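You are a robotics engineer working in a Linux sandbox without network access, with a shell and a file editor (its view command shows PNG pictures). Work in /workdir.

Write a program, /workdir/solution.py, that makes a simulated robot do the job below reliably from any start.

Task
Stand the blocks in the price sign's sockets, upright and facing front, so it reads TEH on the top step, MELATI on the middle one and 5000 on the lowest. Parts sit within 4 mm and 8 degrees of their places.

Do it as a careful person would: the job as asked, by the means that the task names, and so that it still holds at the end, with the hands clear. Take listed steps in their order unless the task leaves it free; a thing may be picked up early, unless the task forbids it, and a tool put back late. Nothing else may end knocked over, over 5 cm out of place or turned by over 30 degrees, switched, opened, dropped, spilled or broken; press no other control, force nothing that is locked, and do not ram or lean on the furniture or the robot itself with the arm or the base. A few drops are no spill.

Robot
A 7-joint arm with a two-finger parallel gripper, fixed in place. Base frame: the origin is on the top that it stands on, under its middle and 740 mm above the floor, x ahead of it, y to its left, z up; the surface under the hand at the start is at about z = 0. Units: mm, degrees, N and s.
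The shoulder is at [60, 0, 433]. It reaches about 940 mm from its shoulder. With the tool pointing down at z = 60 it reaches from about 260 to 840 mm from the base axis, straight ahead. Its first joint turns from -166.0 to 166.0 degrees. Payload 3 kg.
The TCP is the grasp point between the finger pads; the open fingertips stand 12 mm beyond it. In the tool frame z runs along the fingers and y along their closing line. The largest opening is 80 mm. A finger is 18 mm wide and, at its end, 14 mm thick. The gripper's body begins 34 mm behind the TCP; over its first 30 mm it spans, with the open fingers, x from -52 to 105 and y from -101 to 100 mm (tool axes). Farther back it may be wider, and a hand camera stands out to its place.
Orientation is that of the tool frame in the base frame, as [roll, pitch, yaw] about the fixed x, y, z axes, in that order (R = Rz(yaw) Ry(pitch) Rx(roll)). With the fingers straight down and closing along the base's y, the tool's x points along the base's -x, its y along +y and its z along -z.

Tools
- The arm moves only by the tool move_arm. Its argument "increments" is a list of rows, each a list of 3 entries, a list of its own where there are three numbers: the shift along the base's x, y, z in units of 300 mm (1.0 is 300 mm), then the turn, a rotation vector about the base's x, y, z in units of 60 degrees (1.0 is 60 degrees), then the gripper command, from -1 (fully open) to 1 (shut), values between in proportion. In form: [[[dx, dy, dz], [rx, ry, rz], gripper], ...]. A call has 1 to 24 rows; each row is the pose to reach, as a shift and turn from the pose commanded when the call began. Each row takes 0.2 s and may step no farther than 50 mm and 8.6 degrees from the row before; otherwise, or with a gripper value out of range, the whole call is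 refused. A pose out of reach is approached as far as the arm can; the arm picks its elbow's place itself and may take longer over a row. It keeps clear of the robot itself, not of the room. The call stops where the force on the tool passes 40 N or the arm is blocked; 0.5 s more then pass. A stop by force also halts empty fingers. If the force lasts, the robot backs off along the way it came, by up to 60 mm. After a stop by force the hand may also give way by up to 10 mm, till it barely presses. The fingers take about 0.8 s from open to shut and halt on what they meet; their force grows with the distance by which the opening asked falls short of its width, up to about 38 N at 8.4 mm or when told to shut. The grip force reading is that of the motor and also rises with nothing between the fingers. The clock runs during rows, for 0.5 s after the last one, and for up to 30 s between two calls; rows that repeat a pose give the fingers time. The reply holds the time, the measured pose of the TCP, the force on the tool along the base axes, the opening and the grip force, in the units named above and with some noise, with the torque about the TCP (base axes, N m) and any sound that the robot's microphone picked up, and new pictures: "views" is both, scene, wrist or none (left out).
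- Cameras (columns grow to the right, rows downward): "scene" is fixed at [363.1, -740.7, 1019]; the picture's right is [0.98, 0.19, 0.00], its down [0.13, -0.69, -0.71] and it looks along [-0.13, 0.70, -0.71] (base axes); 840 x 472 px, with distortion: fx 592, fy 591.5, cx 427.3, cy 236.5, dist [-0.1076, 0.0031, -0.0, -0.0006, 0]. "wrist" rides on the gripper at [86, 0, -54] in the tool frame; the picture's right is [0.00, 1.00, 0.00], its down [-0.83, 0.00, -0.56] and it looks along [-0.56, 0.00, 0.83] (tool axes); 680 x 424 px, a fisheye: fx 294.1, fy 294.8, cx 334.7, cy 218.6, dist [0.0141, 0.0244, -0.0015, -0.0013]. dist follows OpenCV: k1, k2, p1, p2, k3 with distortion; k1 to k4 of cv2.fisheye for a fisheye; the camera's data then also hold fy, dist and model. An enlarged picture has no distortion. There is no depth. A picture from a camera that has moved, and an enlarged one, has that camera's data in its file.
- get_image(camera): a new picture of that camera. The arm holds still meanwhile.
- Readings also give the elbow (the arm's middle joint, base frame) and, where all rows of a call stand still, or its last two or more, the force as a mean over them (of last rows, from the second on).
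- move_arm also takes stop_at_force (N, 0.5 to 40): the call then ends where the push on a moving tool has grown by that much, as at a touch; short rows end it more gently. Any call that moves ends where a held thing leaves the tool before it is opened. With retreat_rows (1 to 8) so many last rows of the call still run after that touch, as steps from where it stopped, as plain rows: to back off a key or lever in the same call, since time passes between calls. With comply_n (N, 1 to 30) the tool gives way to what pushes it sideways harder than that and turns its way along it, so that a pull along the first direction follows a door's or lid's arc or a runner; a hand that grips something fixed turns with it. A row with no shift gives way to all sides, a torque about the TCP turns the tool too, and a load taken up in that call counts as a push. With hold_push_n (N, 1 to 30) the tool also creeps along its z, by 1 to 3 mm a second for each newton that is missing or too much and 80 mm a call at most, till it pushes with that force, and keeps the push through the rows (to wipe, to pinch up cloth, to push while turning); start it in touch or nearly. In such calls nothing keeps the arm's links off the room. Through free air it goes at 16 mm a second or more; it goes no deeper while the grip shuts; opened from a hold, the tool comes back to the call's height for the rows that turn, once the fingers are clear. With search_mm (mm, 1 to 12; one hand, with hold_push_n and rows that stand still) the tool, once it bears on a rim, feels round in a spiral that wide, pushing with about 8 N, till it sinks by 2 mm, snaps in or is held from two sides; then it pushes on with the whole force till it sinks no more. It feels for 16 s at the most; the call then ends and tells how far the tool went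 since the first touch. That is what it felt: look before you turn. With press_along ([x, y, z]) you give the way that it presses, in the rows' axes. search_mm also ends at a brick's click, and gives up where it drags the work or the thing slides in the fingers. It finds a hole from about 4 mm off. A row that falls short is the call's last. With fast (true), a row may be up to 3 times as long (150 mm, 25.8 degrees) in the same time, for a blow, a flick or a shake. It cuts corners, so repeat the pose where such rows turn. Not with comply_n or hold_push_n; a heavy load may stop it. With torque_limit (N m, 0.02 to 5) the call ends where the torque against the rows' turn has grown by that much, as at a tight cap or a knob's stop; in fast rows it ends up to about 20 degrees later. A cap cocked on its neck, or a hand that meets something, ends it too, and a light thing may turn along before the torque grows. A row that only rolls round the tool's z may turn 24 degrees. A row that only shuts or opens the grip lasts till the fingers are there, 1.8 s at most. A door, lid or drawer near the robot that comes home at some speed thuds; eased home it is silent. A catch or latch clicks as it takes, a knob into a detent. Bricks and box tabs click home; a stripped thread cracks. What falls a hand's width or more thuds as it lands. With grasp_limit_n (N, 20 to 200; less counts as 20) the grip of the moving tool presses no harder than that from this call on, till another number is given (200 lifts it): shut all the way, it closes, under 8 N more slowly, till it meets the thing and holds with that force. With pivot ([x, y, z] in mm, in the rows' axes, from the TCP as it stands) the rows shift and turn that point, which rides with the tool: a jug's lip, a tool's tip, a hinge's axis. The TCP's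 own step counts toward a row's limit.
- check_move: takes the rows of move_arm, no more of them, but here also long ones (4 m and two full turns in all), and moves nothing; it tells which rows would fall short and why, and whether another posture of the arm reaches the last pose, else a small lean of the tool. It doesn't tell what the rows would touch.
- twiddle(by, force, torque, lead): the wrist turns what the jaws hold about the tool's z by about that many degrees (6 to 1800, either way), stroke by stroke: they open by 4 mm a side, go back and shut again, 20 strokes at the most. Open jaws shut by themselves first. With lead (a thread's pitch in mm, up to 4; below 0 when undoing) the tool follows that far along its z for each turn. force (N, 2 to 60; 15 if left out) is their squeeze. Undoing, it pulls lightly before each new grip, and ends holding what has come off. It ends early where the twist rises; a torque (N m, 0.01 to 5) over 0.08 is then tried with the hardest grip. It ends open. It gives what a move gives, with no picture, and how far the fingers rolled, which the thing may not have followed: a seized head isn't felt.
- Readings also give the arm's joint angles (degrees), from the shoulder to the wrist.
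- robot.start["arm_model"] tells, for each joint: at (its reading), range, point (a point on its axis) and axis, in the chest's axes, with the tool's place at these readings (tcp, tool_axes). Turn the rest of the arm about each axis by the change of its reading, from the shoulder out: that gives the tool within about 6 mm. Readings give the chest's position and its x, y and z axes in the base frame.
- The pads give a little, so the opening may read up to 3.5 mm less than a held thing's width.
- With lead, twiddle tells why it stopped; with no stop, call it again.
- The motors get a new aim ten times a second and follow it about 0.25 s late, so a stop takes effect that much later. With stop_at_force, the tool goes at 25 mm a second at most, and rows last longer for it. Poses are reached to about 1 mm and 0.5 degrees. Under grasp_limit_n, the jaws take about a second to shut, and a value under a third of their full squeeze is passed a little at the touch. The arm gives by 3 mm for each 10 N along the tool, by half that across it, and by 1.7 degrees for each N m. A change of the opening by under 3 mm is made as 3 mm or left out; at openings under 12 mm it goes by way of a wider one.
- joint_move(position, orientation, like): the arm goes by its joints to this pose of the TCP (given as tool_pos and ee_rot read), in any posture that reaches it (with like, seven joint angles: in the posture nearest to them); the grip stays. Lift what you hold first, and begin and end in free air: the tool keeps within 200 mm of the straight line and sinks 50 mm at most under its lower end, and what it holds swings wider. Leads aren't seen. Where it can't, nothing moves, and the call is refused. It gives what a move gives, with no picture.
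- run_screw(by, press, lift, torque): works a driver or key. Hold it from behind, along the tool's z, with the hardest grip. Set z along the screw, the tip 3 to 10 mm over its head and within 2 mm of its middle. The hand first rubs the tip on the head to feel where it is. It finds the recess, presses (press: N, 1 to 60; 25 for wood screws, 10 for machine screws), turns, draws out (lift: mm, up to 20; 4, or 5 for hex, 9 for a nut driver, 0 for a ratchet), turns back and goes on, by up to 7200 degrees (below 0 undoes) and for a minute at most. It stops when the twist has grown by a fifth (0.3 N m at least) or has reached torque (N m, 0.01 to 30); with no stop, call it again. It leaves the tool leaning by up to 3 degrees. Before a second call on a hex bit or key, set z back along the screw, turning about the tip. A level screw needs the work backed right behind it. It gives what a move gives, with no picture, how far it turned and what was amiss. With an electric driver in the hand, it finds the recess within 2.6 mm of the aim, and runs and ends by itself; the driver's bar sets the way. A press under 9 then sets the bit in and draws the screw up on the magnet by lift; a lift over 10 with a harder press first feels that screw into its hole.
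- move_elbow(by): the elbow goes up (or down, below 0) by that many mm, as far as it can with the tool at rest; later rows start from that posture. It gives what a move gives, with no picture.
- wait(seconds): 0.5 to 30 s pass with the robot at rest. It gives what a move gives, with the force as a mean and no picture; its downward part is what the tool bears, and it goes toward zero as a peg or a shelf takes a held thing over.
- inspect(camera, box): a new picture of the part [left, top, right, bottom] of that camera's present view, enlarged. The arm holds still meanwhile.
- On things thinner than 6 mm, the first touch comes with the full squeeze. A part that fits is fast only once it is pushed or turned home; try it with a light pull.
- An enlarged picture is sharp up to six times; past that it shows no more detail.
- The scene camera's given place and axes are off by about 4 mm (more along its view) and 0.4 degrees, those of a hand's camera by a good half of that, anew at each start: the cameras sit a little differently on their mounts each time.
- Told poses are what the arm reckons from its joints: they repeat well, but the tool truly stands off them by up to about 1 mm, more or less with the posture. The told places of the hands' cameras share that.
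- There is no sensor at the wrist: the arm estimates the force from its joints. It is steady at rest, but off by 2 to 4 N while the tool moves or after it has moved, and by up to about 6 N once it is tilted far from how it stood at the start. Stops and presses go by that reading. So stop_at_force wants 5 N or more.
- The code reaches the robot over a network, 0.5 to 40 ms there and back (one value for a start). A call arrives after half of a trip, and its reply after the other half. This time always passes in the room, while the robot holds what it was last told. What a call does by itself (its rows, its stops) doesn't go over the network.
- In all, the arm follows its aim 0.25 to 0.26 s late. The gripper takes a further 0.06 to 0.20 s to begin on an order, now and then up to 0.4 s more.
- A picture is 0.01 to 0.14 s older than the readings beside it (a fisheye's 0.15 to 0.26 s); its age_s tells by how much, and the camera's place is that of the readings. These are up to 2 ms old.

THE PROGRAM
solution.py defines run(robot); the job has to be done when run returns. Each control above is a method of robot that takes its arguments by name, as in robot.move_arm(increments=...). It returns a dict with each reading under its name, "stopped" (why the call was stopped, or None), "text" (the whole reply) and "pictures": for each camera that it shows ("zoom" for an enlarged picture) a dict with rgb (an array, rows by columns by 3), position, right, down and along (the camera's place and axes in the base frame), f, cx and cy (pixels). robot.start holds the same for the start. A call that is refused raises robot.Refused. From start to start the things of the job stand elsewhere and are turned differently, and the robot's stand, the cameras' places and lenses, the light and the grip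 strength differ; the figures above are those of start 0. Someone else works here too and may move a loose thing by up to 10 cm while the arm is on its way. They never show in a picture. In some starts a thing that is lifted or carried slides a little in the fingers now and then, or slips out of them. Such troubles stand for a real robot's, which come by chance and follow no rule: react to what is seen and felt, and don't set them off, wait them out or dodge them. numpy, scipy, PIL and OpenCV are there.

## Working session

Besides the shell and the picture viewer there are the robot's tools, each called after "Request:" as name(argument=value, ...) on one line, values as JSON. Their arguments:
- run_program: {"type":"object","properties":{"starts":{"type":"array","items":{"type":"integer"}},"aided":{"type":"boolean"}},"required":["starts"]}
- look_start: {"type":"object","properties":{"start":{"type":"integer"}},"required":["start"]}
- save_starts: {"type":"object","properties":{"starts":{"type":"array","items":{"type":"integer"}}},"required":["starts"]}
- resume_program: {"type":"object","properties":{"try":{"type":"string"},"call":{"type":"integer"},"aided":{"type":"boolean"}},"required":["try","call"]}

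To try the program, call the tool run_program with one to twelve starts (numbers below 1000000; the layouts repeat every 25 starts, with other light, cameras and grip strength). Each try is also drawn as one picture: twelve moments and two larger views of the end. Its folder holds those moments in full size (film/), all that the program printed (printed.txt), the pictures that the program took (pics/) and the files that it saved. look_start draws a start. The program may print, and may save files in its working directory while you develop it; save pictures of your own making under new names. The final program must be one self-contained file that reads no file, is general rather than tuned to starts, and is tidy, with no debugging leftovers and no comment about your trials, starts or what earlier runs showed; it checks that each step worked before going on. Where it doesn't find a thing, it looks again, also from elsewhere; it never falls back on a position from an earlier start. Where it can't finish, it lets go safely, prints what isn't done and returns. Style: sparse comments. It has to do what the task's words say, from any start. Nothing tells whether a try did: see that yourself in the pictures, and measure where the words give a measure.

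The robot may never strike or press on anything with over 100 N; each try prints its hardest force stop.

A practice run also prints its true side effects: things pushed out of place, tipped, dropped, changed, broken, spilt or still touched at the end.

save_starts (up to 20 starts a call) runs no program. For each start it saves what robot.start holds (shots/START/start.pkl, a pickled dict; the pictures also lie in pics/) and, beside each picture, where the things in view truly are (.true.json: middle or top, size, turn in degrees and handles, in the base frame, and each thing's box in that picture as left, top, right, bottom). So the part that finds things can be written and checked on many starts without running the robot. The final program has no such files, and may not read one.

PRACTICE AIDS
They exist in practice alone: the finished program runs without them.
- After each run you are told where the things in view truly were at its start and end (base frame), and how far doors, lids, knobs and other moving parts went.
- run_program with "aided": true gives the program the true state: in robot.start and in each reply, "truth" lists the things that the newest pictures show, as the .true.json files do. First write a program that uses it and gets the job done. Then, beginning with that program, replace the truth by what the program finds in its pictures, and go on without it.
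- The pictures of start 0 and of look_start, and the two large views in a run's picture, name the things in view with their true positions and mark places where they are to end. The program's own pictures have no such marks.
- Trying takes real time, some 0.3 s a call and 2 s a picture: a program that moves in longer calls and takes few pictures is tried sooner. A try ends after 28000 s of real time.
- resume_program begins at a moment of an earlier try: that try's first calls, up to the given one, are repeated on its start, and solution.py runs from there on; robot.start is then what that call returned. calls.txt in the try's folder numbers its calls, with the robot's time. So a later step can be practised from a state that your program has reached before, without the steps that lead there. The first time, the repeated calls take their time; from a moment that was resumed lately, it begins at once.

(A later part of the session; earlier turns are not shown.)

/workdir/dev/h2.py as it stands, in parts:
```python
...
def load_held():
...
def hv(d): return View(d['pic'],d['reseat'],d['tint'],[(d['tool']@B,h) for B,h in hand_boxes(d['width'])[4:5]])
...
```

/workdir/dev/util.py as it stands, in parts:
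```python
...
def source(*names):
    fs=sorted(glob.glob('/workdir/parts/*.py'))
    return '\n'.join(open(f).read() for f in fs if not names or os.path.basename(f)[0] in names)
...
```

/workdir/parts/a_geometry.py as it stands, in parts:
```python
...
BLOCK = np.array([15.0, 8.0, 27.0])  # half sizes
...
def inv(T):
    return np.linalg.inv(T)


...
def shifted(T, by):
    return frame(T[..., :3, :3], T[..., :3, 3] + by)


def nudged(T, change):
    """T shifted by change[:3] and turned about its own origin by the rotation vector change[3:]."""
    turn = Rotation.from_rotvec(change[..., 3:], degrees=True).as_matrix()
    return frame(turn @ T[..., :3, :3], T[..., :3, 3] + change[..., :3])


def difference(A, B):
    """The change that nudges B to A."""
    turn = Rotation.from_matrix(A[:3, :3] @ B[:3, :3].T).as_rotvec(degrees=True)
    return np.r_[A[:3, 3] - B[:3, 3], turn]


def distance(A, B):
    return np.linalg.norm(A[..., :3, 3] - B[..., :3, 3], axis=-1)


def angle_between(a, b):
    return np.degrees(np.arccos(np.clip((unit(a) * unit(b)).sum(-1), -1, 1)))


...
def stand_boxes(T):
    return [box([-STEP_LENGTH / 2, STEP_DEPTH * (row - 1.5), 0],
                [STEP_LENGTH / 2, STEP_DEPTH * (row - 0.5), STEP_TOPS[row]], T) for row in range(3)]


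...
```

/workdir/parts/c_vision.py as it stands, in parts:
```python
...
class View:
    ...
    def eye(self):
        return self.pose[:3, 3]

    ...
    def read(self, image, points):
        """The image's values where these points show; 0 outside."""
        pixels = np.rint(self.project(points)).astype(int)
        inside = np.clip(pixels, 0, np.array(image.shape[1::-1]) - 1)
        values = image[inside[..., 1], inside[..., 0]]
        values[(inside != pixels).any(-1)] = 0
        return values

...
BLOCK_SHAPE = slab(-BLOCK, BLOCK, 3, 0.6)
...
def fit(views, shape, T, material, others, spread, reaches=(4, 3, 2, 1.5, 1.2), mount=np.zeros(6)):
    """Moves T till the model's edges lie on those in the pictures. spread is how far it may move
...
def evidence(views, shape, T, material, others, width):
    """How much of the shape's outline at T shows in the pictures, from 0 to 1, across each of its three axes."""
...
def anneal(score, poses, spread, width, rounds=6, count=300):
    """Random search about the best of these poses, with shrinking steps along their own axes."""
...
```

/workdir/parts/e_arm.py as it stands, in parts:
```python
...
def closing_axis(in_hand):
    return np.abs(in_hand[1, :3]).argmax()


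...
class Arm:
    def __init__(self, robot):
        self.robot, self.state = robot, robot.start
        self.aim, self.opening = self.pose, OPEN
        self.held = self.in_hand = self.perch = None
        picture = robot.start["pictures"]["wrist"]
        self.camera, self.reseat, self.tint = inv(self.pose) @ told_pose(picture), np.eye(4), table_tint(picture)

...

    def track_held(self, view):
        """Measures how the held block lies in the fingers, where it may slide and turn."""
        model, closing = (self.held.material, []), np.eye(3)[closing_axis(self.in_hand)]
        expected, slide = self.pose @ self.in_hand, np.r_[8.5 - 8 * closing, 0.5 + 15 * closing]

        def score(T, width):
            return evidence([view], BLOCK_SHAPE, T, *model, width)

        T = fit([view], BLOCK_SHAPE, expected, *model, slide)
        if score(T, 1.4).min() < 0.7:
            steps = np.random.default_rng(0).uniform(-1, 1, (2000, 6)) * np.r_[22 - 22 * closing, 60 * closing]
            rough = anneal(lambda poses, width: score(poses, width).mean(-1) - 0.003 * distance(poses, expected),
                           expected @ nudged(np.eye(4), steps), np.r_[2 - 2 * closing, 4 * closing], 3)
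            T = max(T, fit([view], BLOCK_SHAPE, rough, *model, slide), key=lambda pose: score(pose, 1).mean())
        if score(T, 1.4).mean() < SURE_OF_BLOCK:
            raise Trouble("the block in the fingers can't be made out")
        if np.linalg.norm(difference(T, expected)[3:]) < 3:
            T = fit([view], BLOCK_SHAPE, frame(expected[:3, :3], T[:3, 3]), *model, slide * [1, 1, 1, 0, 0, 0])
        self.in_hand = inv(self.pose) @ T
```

View /workdir/dev/t.png

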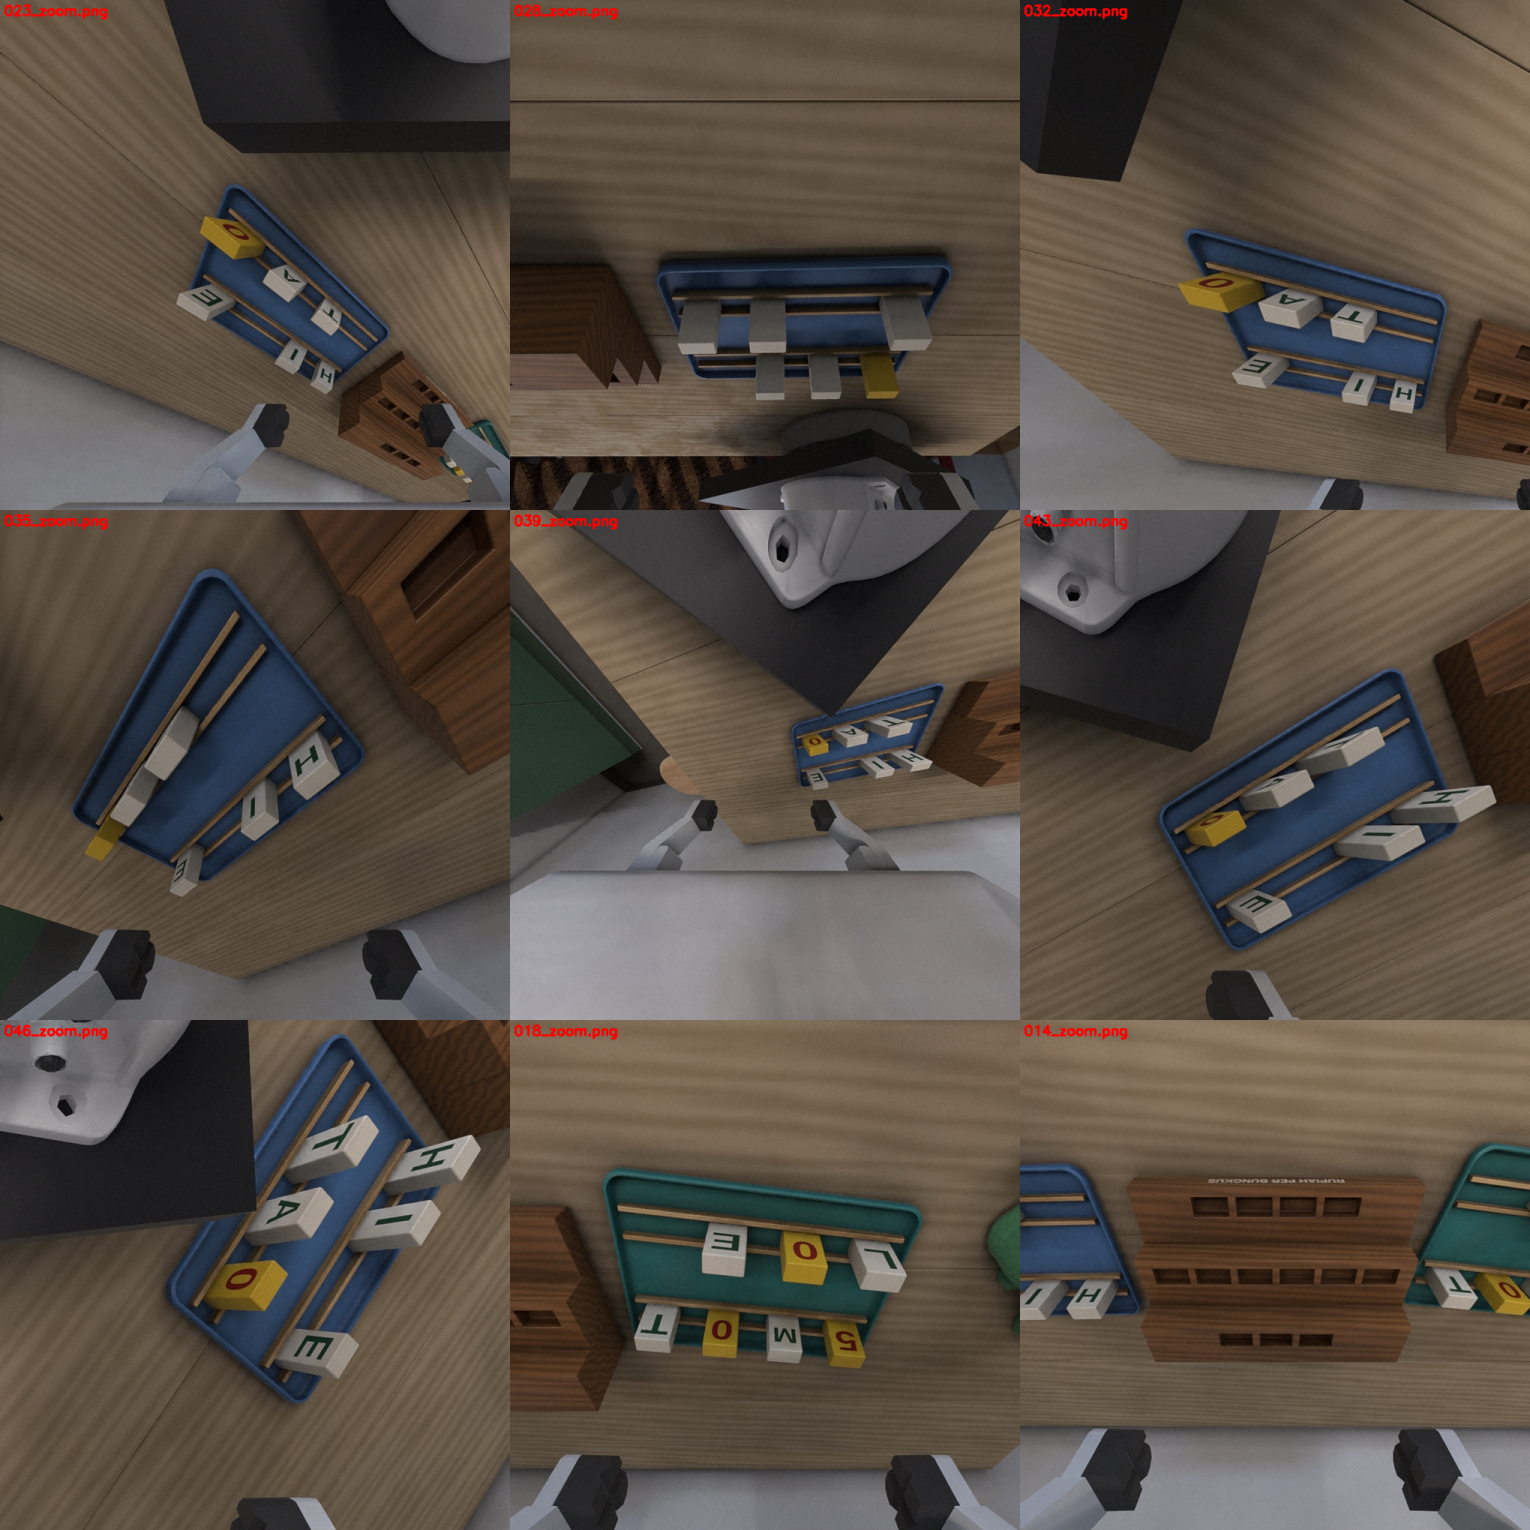

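```bash
cd /workdir; python3 - <<'E'
p='parts/e_arm.py'; s=open(p).read()
old=s[s.index("    def track_held(self"):]
new='''    def track_held(self, view, others):
        """Measures how the held block lies in the fingers; tells whether it can be made out."""
        T = find_held(view, self.pose @ self.as_picked, self.pose @ self.in_hand, closing_axis(self.in_hand),
                      self.held.material, others)
        if T is not None:
            self.in_hand = inv(self.pose) @ T
        return T is not None


def find_held(view, picked, last_seen, axis, material, others):
    """Pose of a block between the jaws, where it may slide and turn; a change has to show clearly."""
    closing = np.eye(3)[axis]
    slide, turn = np.r_[1 - closing, 0, 0, 0], np.r_[0, 0, 0, closing]

    def score(T, width=0.6):
        swing = angle_between(T[..., :3, axis - 1], picked[:3, axis - 1])
        return (evidence([view], BLOCK_SHAPE, T, material, others, width).mean(-1)
                - 0.006 * distance(T, picked) - 0.003 * swing)

    best = max((fit([view], BLOCK_SHAPE, T, material, others, [0.7, 0.7, 0.7, 0, 0, 0], (2, 1.5, 1.2, 1.2))
                for T in (picked, last_seen)), key=score)
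    centred = shifted(picked, picked[:3, axis] * ((best - picked)[:3, 3] @ picked[:3, axis]))
    steps = np.random.default_rng(0).normal(size=(3000, 6)) * (7 * slide + 12 * turn)
    moved = anneal(score, centred @ nudged(np.eye(4), steps), 1.5 * slide + 3 * turn, 1.8)
    moved = fit([view], BLOCK_SHAPE, moved, material, others, 1.5 * slide + 3 * turn, (1.5, 1.2, 1.2))
    if score(moved) > score(best) + 0.05:
        best = moved
    return best if score(best) > 0.45 else None
'''
s=s.replace(old,new)
s=s.replace("self.held = self.in_hand = self.perch = None","self.held = self.in_hand = self.as_picked = self.perch = None")
open(p,'w').write(s)
E
cd dev; cat > h3.py <<'E'
from h2 import *
exec(source('e'))
D=[d for d in load_held() if not (d['run']=='018' and (110<d['n']<740 or d['n']>982))]
rng=np.random.default_rng(1); res={}
def one(d,v,ch):
    T=d['tool']@d['picked']; ax=closing_axis(d['picked'])
    pr=d['tool']@nudged(np.eye(4),-np.array(ch,float))@d['picked']
    others=stand_boxes(d['stand'])+[(B,BLOCK) for B in d.get('blocks',[])]
    F=find_held(v,pr,pr,ax,d['material'],others)
    if F is None: return np.full(4,np.nan)
    e=difference(inv(d['tool'])@F,d['picked']); bot=(inv(d['tool'])@(F-T)@[0,0,-27,1])[0]
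    return np.r_[bot,e[1],e[2],e[4]]
CH={'none':[0]*6,'z3':[0,0,3,0,0,0],'z8':[0,0,8,0,0,0],'x3':[3,0,0,0,0,0],'x-6':[-6,0,2,0,0,0],'r3':[0,0,0,0,3,0],'r-8':[0,0,0,0,-8,0],'r20':[0,0,3,0,20,0]}
names=sys.argv[1].split(','); step=int(sys.argv[2]); t0=time.time()
for d in D[::step]:
    v=hv(d)
    for k in names:
        e=one(d,v,CH[k]); res.setdefault(k,[]).append(e)
        if not (np.abs(e)<[1.8,2,2,3]).all(): print(k,d['run'],d['n'],d['material'],e)
for k,a in res.items():
    a=np.array(a); ok=(np.abs(a)<[1.8,2,2,3]).all(1); print(k,'ok %d/%d'%(ok.sum(),len(a)),a[ok].mean(0),a[ok].std(0))
print(time.time()-t0)
E
(python3 h3.py z3,z8,x3,x-6,r3,r-8,r20 4 > o1.txt &); python3 h3.py none 1; sleep 60; cat o1.txt
```

```text
none 018 48 yellow [ 1.18  0.23 -2.62  0.71]
none 018 821 yellow [ 2.2   0.2  -0.2   0.88]
none 018 895 white [ 4.3   0.39 -4.34  2.75]
none 018 897 white [ 1.6   0.33 -3.68  1.22]
none 018 899 white [-0.1   0.31 -3.49  0.38]
none 018 950 white [ 2.4   0.54 -1.7   1.16]
none 46 74 yellow [ 1.88  0.21 -2.73 -1.4 ]
none 46 144 white [-0.49  0.46 -2.16 -1.46]
none ok 80/88 [-0.08  0.03 -0.56  0.11] [0.36 0.35 0.6  0.52]
22.168813228607178
z8 018 46 yellow [-0.4   0.35 -2.18  0.05]
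z3 018 745 yellow [ 3.76  0.03 -2.16 14.71]
z8 018 745 yellow [ 2.89 -0.01 -1.76 13.77]
x-6 018 745 yellow [ 4.44  0.08 -2.29 17.27]
r-8 018 745 yellow [ 8.86  0.17 -5.43 24.01]
x-6 018 821 yellow [ 2.75  0.34 -0.81  0.58]
r-8 018 821 yellow [ 2.54  0.36 -0.59  0.72]
z3 018 897 white [-0.08  0.4  -3.26  0.  ]
z8 018 897 white [ 1.84  0.37 -3.98  0.94]
x3 018 897 white [-0.52 -0.05 -3.09  0.38]
x-6 018 897 white [ 1.06  0.07 -3.53  0.99]
r3 018 897 white [ 1.66  0.31 -3.73  1.25]
r-8 018 897 white [ 1.6   0.12 -3.43  1.61]
r20 018 897 white [ 1.85  0.29 -3.74  1.96]
z3 018 971 white [ 0.23  0.34 -2.57 -0.  ]
r3 33 126 white [-2.42 -0.01 -0.09 -3.  ]
r3 27 56 yellow [-2.43  0.05 -0.01 -3.  ]
z8 27 126 white [ 0.14 -0.26 -2.3  -0.83]
x-6 27 126 white [ 0.17 -0.04 -2.13 -0.28]
r-8 27 126 white [ 0.09 -0.22 -2.12 -0.6 ]
r-8 46 57 yellow [ 0.23  0.73 -0.41  3.57]
x3 46 126 white [ 0.96  0.38 -2.75 -1.31]
z3 46 196 white [ 0.17  0.6  -2.7  -0.  ]
z3 34 124 white [ 1.95 -0.14 -1.94  0.74]
x-6 34 124 white [ 1.99 -0.21 -2.03  0.56]
z8 34 193 white [ 1.84 -0.1  -0.71  1.33]
x-6 34 193 white [ 2.43  0.09 -2.85 -0.73]
r20 34 193 white [-0.09  0.12  2.2   3.18]
r-8 42 145 white [ 1.07 -0.56 -0.48  3.99]
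r3 31 113 white [-2.47  0.07  0.02 -3.  ]
r-8 31 113 white [-1.26  0.05  0.88  3.2 ]
z3 ok 17/22 [ 0.16  0.03 -0.83  0.14] [0.63 0.3  0.7  0.89]
z8 ok 17/22 [ 0.27  0.08 -0.96  0.21] [0.65 0.31 0.59 0.87]
x3 ok 20/22 [-0.45  0.   -0.4   0.52] [0.73 0.22 0.88 0.88]
x-6 ok 16/22 [ 0.11  0.08 -1.16 -0.05] [0.63 0.26 0.55 0.79]
r3 ok 18/22 [-0.28  0.03 -0.54  0.39] [0.72 0.31 0.75 0.96]
r-8 ok 15/22 [ 0.5   0.04 -1.02  0.76] [0.73 0.27 0.62 0.99]
r20 ok 20/22 [-0.44  0.06 -0.63  0.08] [0.64 0.15 0.82 0.79]
34.506290674209595
```

```bash
cd /workdir && wc -l parts/*.py && cat dev/build.sh && cat dev/trace.py dev/log.py && cat parts/a_geometry.py parts/b_kinematics.py
```

```text
  126 parts/a_geometry.py
  165 parts/b_kinematics.py
  286 parts/c_vision.py
  240 parts/d_scene.py
  146 parts/e_arm.py
  187 parts/f_plan.py
  322 parts/g_job.py
 1472 total
#!/bin/sh
cd /workdir
if [ "$1" = final ]; then cat parts/*.py > solution.py; else cat parts/*.py dev/trace.py $1 dev/log.py > solution.py; fi
python3 -m py_compile solution.py && python3 -m pyflakes solution.py 2>/dev/null | head

# ---- development only: traces the job's steps
np.set_printoptions(precision=1, suppress=True, linewidth=200)
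def _pose(T): return '%s y%.1f up%s' % (T[:3, 3].round(1), heading(T[:, 0]), T[:3, 2].round(2).tolist())
def _wrap(cls, name, before=None, after=None):
    f = getattr(cls, name)
    def g(s, *a, **k):
        if before: print('[%d] %s %s' % (LOG.n, name, before(s, *a, **k)))
        r = f(s, *a, **k)
        if after: print('[%d]   %s -> %s' % (LOG.n, name, after(s, r, *a, **k)))
        return r
    setattr(cls, name, g)
def _grasp(G): return 'xyz'[closing_axis(inv(G))] + ' %s' % G[:3, 3]
_wrap(Job, 'survey', lambda s: 't=%.0f' % s.arm.state['t'], lambda s, r: 'stand %s tight %s reseat %s trays %s clutter %s wall %s\n' % (_pose(s.scene.stand), s.tight, difference(s.arm.reseat, np.eye(4)).round(2).tolist(), [_pose(T) for T in s.scene.trays], [(T[:2, 3].round(), h[:2].round()) for T, h in s.scene.clutter[:1]], '%.0f y%.0f' % (point_gap(np.zeros(3), *s.scene.room[3]), heading(s.scene.room[3][0][:, 0]))) + '\n'.join('      %s %.2f %s k=%s' % (b.glyph, b.match, _pose(b.pose), s.scene.socket_of(b)) for b in s.scene.blocks))
_wrap(Job, 'pick', lambda s, b, plan: 't=%.0f %s %s cost %.0f %s tilt %.0f play %d q %s rest %s' % (s.arm.state['t'], b.glyph, b.pose[:3, 3].round(), plan[0], _grasp(plan[1]), angle_between((b.pose @ plan[1])[:3, 2], -UP), plan[2], plan[3].round(), None if s.rest is None else _pose(s.rest)))
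_wrap(Job, 'look_at', None, lambda s, r, t, f: '%s %s eye %s' % (r, t.round(), s.views[-1].eye.round()))
_f1 = Arm.track_held
def _th(s, view):
    a = s.in_hand; _f1(s, view)
    print('[%d]   held moved %s ev %s' % (LOG.n, difference(s.pose @ s.in_hand, s.pose @ a), evidence([view], BLOCK_SHAPE, s.pose @ s.in_hand, s.held.material, [], 1.4).round(2).tolist()))
Arm.track_held = _th
_f2 = Scene.track_stand
def _ts(s, view, others):
    a = s.stand; r = _f2(s, view, others)
    print('[%d]   stand %s %s ev %s' % (LOG.n, r, difference(s.stand, a)[[0, 1, 5]], evidence([view], STAND_SHAPE, s.stand, 'stand', others + [(b.pose, BLOCK) for b in s.blocks], 2).round(2).tolist())); return r
Scene.track_stand = _ts
_f3 = Scene.refit
def _rf(s, block, views):
    a = block.pose; r = _f3(s, block, views)
    if len(views) == 1 and views[0].lens is not None:
        print('[%d]   refit %s %s %s ev %s' % (LOG.n, block.glyph, r, difference(block.pose, a), evidence(views, BLOCK_SHAPE, block.pose, block.material, s.blinds(block), 1.4).round(2).tolist()))
    return r
Scene.refit = _rf
_wrap(Job, 'let_go', lambda s, T, press=False: 'block off %s force %s press %s' % (difference(s.arm.pose @ s.arm.in_hand, T), s.arm.state['wrist_force'], press))

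# ---- development only: records every call
import pickle as _pk, time as _tm
class _Log:
    def __init__(s, robot):
        s._r = robot; s.start = robot.start; s.Refused = robot.Refused; s.calls = [('start', {}, robot.start)]; s.n = 0
    def __getattr__(s, name):
        f = getattr(s._r, name)
        def call(**kw):
            s.n += 1
            try:
                r = f(**kw)
            except s.Refused as e:
                print('   REFUSED', name, e); raise
            s.calls.append((name, kw, r))
            if r.get('stopped') or 'sound' in r['text']:
                print('   [%d] %s t=%s STOPPED: %s' % (s.n, name, r.get('t'), r.get('stopped')), [l for l in r['text'].split('\n') if 'sound' in l])
            return r
        return call
_run = run
def run(robot):
    global LOG
    LOG = _Log(robot); t0 = _tm.time(); c0 = _tm.process_time()
    try:
        _run(LOG)
    finally:
        print('real %.0f s, cpu %.0f s' % (_tm.time() - t0, _tm.process_time() - c0))
        for _, _, r in LOG.calls:
            for p in r.get('pictures', {}).values():
                p['png'] = cv2.imencode('.png', p.pop('rgb'))[1]
        _pk.dump(LOG.calls, open('log.pkl', 'wb'))
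"""Sets the letter and number blocks into the sockets of the stepped price sign."""
import itertools

import cv2
import numpy as np
from scipy.sparse.csgraph import dijkstra
from scipy.spatial.transform import Rotation

# Frames of blocks and stand: x in reading direction, y to the back, z up. Units: mm, degrees.
ROWS = ("5000", "MELATI", "TEH")  # lowest step first: the palm overhangs the steps above
BLOCK = np.array([15.0, 8.0, 27.0])  # half sizes
SOCKET_DEPTH = 12.0
SOCKET_PITCH = 38.0
STEP_LENGTH, STEP_DEPTH, STEP_TOPS = 250.0, 50.0, (26.0, 58.0, 90.0)
TRAY, TRAY_FLOOR, TRAY_RIM = np.array([120.0, 82.5]), 4.0, 13.0
SOCKETS = [(glyph, row, np.array([(i - (len(word) - 1) / 2) * SOCKET_PITCH,
                                  STEP_DEPTH * row - 58.0, STEP_TOPS[row]]))
           for row, word in enumerate(ROWS) for i, glyph in enumerate(word)]
UP = np.array([0.0, 0.0, 1.0])
CORNERS = np.array(list(itertools.product((-1.0, 1.0), repeat=3)))


class Trouble(Exception):
    """A step didn't work; look again and try anew."""


# ---------------------------------------------------------------- geometry

def rot(axis, degrees):
    angle = np.radians(np.asarray(degrees, float))
    i, j = (axis + 1) % 3, (axis + 2) % 3
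    R = np.zeros(angle.shape + (3, 3))
    R[..., axis, axis] = 1
    R[..., i, i] = R[..., j, j] = np.cos(angle)
    R[..., j, i] = np.sin(angle)
    R[..., i, j] = -np.sin(angle)
    return R


def frame(R=np.eye(3), p=(0, 0, 0)):
    R, p = np.asarray(R, float), np.asarray(p, float)
    T = np.zeros(np.broadcast_shapes(R.shape[:-2], p.shape[:-1]) + (4, 4))
    T[..., :3, :3], T[..., :3, 3], T[..., 3, 3] = R, p, 1
    return T


def inv(T):
    return np.linalg.inv(T)


def apply(T, points):
    return points @ np.swapaxes(T[..., :3, :3], -1, -2) + T[..., None, :3, 3]


def unit(v):
    return v / np.maximum(np.linalg.norm(v, axis=-1, keepdims=True), 1e-9)


def shifted(T, by):
    return frame(T[..., :3, :3], T[..., :3, 3] + by)


def nudged(T, change):
    """T shifted by change[:3] and turned about its own origin by the rotation vector change[3:]."""
    turn = Rotation.from_rotvec(change[..., 3:], degrees=True).as_matrix()
    return frame(turn @ T[..., :3, :3], T[..., :3, 3] + change[..., :3])


def difference(A, B):
    """The change that nudges B to A."""
    turn = Rotation.from_matrix(A[:3, :3] @ B[:3, :3].T).as_rotvec(degrees=True)
    return np.r_[A[:3, 3] - B[:3, 3], turn]


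def distance(A, B):
    return np.linalg.norm(A[..., :3, 3] - B[..., :3, 3], axis=-1)


def angle_between(a, b):
    return np.degrees(np.arccos(np.clip((unit(a) * unit(b)).sum(-1), -1, 1)))


def heading(v):
    return np.degrees(np.arctan2(v[1], v[0]))


def pointing_down(yaw, tilt=0.0, lean=0.0):
    return rot(2, yaw) @ rot(1, 180.0 + np.asarray(tilt)) @ rot(0, lean)


def box(low, high, T=np.eye(4)):
    low, high = np.array(low, float), np.array(high, float)
    return T @ frame(p=(low + high) / 2), np.abs(high - low) / 2


def stack(boxes):
    return (np.array([T for T, _ in boxes]).reshape(-1, 4, 4),
            np.array([half for _, half in boxes]).reshape(-1, 3))


def point_gap(points, T, half):
    local = np.einsum("...ij,...i->...j", T[..., :3, :3], points - T[..., :3, 3])
    over = np.abs(local) - half
    return np.linalg.norm(np.maximum(over, 0), axis=-1) + np.minimum(over.max(-1), 0)


def box_gap(TA, half_a, TB, half_b):
    """Gap between pairs of boxes along their best separating axis."""
    A, B = TA[:, :3, :3].transpose(0, 2, 1), TB[:, :3, :3].transpose(0, 2, 1)
    axes = np.concatenate([A, B, np.cross(A[:, :, None], B[:, None]).reshape(-1, 9, 3)], 1)
    length = np.linalg.norm(axes, axis=-1)
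    gap = (np.abs(axes @ (TA[:, :3, 3] - TB[:, :3, 3])[..., None])
           - np.abs(axes @ TA[:, :3, :3]) @ half_a[..., None]
           - np.abs(axes @ TB[:, :3, :3]) @ half_b[..., None])[..., 0]
    return np.where(length > 0.05, gap / np.maximum(length, 0.05), -np.inf).max(1)


def stand_boxes(T):
    return [box([-STEP_LENGTH / 2, STEP_DEPTH * (row - 1.5), 0],
                [STEP_LENGTH / 2, STEP_DEPTH * (row - 0.5), STEP_TOPS[row]], T) for row in range(3)]


def seat(stand, socket):
    """Pose of a block that stands in this socket."""
    return stand @ frame(p=SOCKETS[socket][2] + (BLOCK[2] - SOCKET_DEPTH) * UP)


# ---------------------------------------------------------------- the robot's body

SHOULDER = np.array([60.0, 0.0, 433.0])
UPPER_ARM = np.array([82.5, 0.0, 316.0])
FOREARM = np.array([-82.5, 0.0, 384.0])
WRIST_TO_TCP = np.array([-88.0, 0.0, 207.0])
JOINT_RANGE = np.array([[-160, 160], [-95, 95], [-160, 160], [35, 171], [-160, 160], [-29, 125], [-204, 114]])
SMOOTH_STEP = np.array([40, 25, 40, 25, 25, 25, 10])
PLATE = box([-204, -136, 0], [144, 216, 100])
POLE = box([-210, 130, 100], [-126, 214, 1500])
TRUNK = box([-60, -90, 100], [150, 90, 500])
TABLE = box([-2000, -2000, -100], [2000, 2000, 0])
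BODY_RADII = np.array([68, 62, 60, 60, 60, 60, 60, 60])
ARM_RADII = np.array([62, 62, 62, 60, 50, 35, 35, 50, 50, 48, 45])
OPEN = 80.0


def hand_boxes(opening):
    boxes = []
    for side in (1, -1):
        inner = side * opening / 2
        boxes += [box([-9, inner, -12], [9, inner + side * 14, 12]),
                  box([-11, inner + side * 2, -34], [11, inner + side * 27, -12])]
    return boxes + [box([-23, -101, -60], [23, 101, -34]), box([-32, -103, -112], [32, 103, -60]),
                    box([-52, -17, -82], [-28, 17, -45]), box([30, -7, -100], [90, 7, -68]),
                    box([-12, -13, -23], [12, 13, 0], frame(rot(1, -34), [86, 0, -54])),
                    box([-55, -104, -150], [55, 104, -112])]


def forward(q):
    """Tool pose, and the centres of balls that cover the trunk and the outer arm."""
    R1 = rot(2, q[..., 0])
    R3 = R1 @ rot(1, q[..., 1]) @ rot(2, q[..., 2])
    R5 = R3 @ rot(1, q[..., 3]) @ rot(2, q[..., 4])
    R6 = R5 @ rot(1, q[..., 5])
    elbow = SHOULDER + R3 @ UPPER_ARM
    wrist = elbow + R3 @ rot(1, q[..., 3]) @ FOREARM
    body = np.stack([SHOULDER + R @ np.array(v, float) for R, v in (
        (R1, [0, 0, -290]), (R1, [0, 0, -215]), (R1, [0, 0, -140]), (R1, [0, -40, -70]),
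        (R1, [0, -65, 0]), (R1, [0, 65, 0]), (R3, [0, 0, 100]), (R3, [0, 0, 190]))], -2)
    arm = np.stack([origin + R @ np.array(v, float) for origin, R, v in (
        (elbow, R3, [0, 55, 0]), (elbow, R3, [0, -55, 0]), (wrist, R5, [0, 0, -300]), (wrist, R5, [0, 0, -220]),
        (wrist, R5, [0, 45, -160]), (wrist, R5, [0, 80, -110]), (wrist, R5, [0, 90, -60]), (wrist, R5, [0, 75, 0]),
        (wrist, R5, [0, 0, 0]), (wrist, R6, [-88, 0, -35]), (wrist, R6, [-88, 0, 40]))], -2)
    return frame(R6 @ rot(2, q[..., 6]), wrist + R6 @ WRIST_TO_TCP), body, arm


def postures(T):
    """Joint angles that reach T, for a sweep of the last joint."""
    q7 = np.arange(JOINT_RANGE[6, 0], JOINT_RANGE[6, 1], 3.0)
    R6 = T[:3, :3] @ rot(2, -q7)
    reach = T[:3, 3] - R6 @ WRIST_TO_TCP - SHOULDER
    reach6 = np.einsum("nij,ni->nj", R6, reach)
    a, b = np.linalg.norm(UPPER_ARM), np.linalg.norm(FOREARM)
    straight = angle_between(UPPER_ARM, FOREARM)
    with np.errstate(invalid="ignore"):
        q4 = straight + np.degrees(np.arccos(((reach ** 2).sum(1) - a * a - b * b) / (2 * a * b)))
        reach4 = rot(1, -q4) @ UPPER_ARM + FOREARM
        spread = np.arccos(reach4[:, 2] / np.hypot(reach6[:, 0], reach6[:, 2]))
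    found = []
    for wrist, shoulder in itertools.product((1, -1), repeat=2):
        q6 = (np.degrees(wrist * spread - np.arctan2(reach6[:, 0], reach6[:, 2])) + 180) % 360 - 180
        reach5 = np.einsum("nij,nj->ni", rot(1, q6), reach6)
        q5 = (heading(reach4.T) - heading(reach5.T) + 180) % 360 - 180
        R3 = shoulder * R6 @ rot(1, -q6) @ rot(2, -q5) @ rot(1, -q4)
        q2 = shoulder * np.degrees(np.arccos(np.clip(shoulder * R3[:, 2, 2], -1, 1)))
        found.append(np.c_[heading(R3[:, :2, 2].T), q2, heading([-R3[:, 2, 0], R3[:, 2, 1]]), q4, q5, q6, q7])
    q = np.vstack(found)
    return q[((q >= JOINT_RANGE[:, 0]) & (q <= JOINT_RANGE[:, 1])).all(1)]


def awkwardness(q):
    room = np.minimum(q - JOINT_RANGE[:, 0], JOINT_RANGE[:, 1] - q)
    return (3 * np.maximum(10 - room, 0).sum(-1) + 0.3 * np.abs(q[..., 2]) + 0.3 * np.abs(q[..., 4])
            + np.maximum(-q[..., 1] - 20, 0))


class Space:
    """Obstacles as boxes, and ways among them for the hand with what it holds."""

    FAR = 30.0

    def __init__(self, obstacles, opening, held=None):
        self.obstacles = stack(obstacles)
        self.hand = stack(hand_boxes(opening) + ([] if held is None else [(held, BLOCK)]))

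    def hand_gap(self, T):
        parts, halves = T[:, None] @ self.hand[0], self.hand[1]
        rough = point_gap(parts[:, :, None, :3, 3], *self.obstacles) - np.linalg.norm(halves, axis=1)[:, None]
        i, j, k = np.nonzero(rough < self.FAR)
        gap = np.full(len(T), self.FAR)
        np.minimum.at(gap, i, box_gap(parts[i, j], halves[j], self.obstacles[0][k], self.obstacles[1][k]))
        return gap

    def arm_gap(self, q):
        T, body, arm = forward(q)
        room = point_gap(arm[:, :, None], *self.obstacles).min(2) - ARM_RADII - 10
        hand = point_gap(body[:, :, None], (T[:, None] @ self.hand[0])[:, None], self.hand[1]).min(2) - BODY_RADII
        own = np.linalg.norm(body[:, :, None] - arm[:, None, 4:], axis=-1) - BODY_RADII[:, None] - ARM_RADII[4:]
        return np.minimum.reduce([room.min(1), hand.min(1) - 25, own.min((1, 2)) - 22, arm[:, 0, 2] - 380])

    def posture(self, poses, near):
        """Cost and joint angles at the first pose from which the arm gets smoothly through the others."""
        q = cost = None
        for T in poses[::-1]:
            later, later_cost, q = q, cost, postures(T)
            gap = self.arm_gap(q)
            q, gap = q[gap > 3], gap[gap > 3]
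            if not len(q):
                return np.inf, None
            cost = awkwardness(q) + 2 * np.maximum(25 - gap, 0)
            if later is not None:
                step = np.abs(q[:, None] - later)
                onward = np.where((step < SMOOTH_STEP).all(-1), later_cost + 2 * step[..., 6], np.inf)
                cost = np.maximum(cost, onward.min(1))
        cost += 0.25 * np.linalg.norm(q - near, axis=1)
        return cost.min(), q[cost.argmin()] if np.isfinite(cost.min()) else None

    def hop_is_clear(self, a, b):
        q = np.linspace(a, b, int(np.abs(b - a).max() / 2.5) + 3)
        T = forward(q)[0]
        p = T[:, :3, 3]
        astray = np.linalg.norm(p - np.linspace(p[0], p[-1], len(p)), axis=1).max()
        if astray > 150 or p[:, 2].min() < min(p[0, 2], p[-1, 2]) - 35:
            return False
        if angle_between(T[:, :3, 2], -UP).max() > angle_between(T[[0, -1], :3, 2], -UP).max() + 25:
            return False
        gap = np.minimum(self.hand_gap(T), self.arm_gap(q))
        need = np.minimum(gap[0] - 4 + 0.1 * distance(T, T[0]), gap[-1] - 4 + 0.1 * distance(T, T[-1]))
        return bool((gap >= np.minimum(need, 18)).all())

    def route(self, a, b):
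        """Postures to go through from a to b, found lazily in a graph of raised postures."""
        if self.hop_is_clear(a, b):
            return [b]
        nodes = [a, b]
        for share, rise, radius in itertools.product((0, 0.25, 0.5, 0.75, 1), (25, 70, 150), (0, 340, 420)):
            q = a + share * (b - a)
            T = forward(q)[0]
            radial = (T[:3, 3] - SHOULDER) * [1, 1, 0]
            level = np.interp(share, [0, 1], forward(np.array([a, b]))[0][:, 2, 3])
            T = shifted(T, (level + rise - T[2, 3]) * UP + (radius > 0) * (radius * unit(radial) - radial))
            options = postures(T)
            if len(options) and self.hand_gap(T[None])[0] > 12:
                cost = np.linalg.norm(options - q, axis=1) + 5 * np.maximum(20 - self.arm_gap(options), 0)
                nodes.append(options[cost.argmin()])
        nodes = np.array(nodes)
        length = np.linalg.norm(nodes[:, None] - nodes, axis=-1) + 20
        checked = set()
        while True:
            way = [1]
            before = dijkstra(length, indices=0, return_predecessors=True)[1]
            while way[0] > 0:
                way.insert(0, before[way[0]])
            if way[0] < 0:
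                return None
            for i, j in zip(way, way[1:]):
                if (i, j) not in checked and not self.hop_is_clear(nodes[i], nodes[j]):
                    length[i, j] = 0
                    break
                checked.add((i, j))
            else:
                return list(nodes[way[1:]])
```

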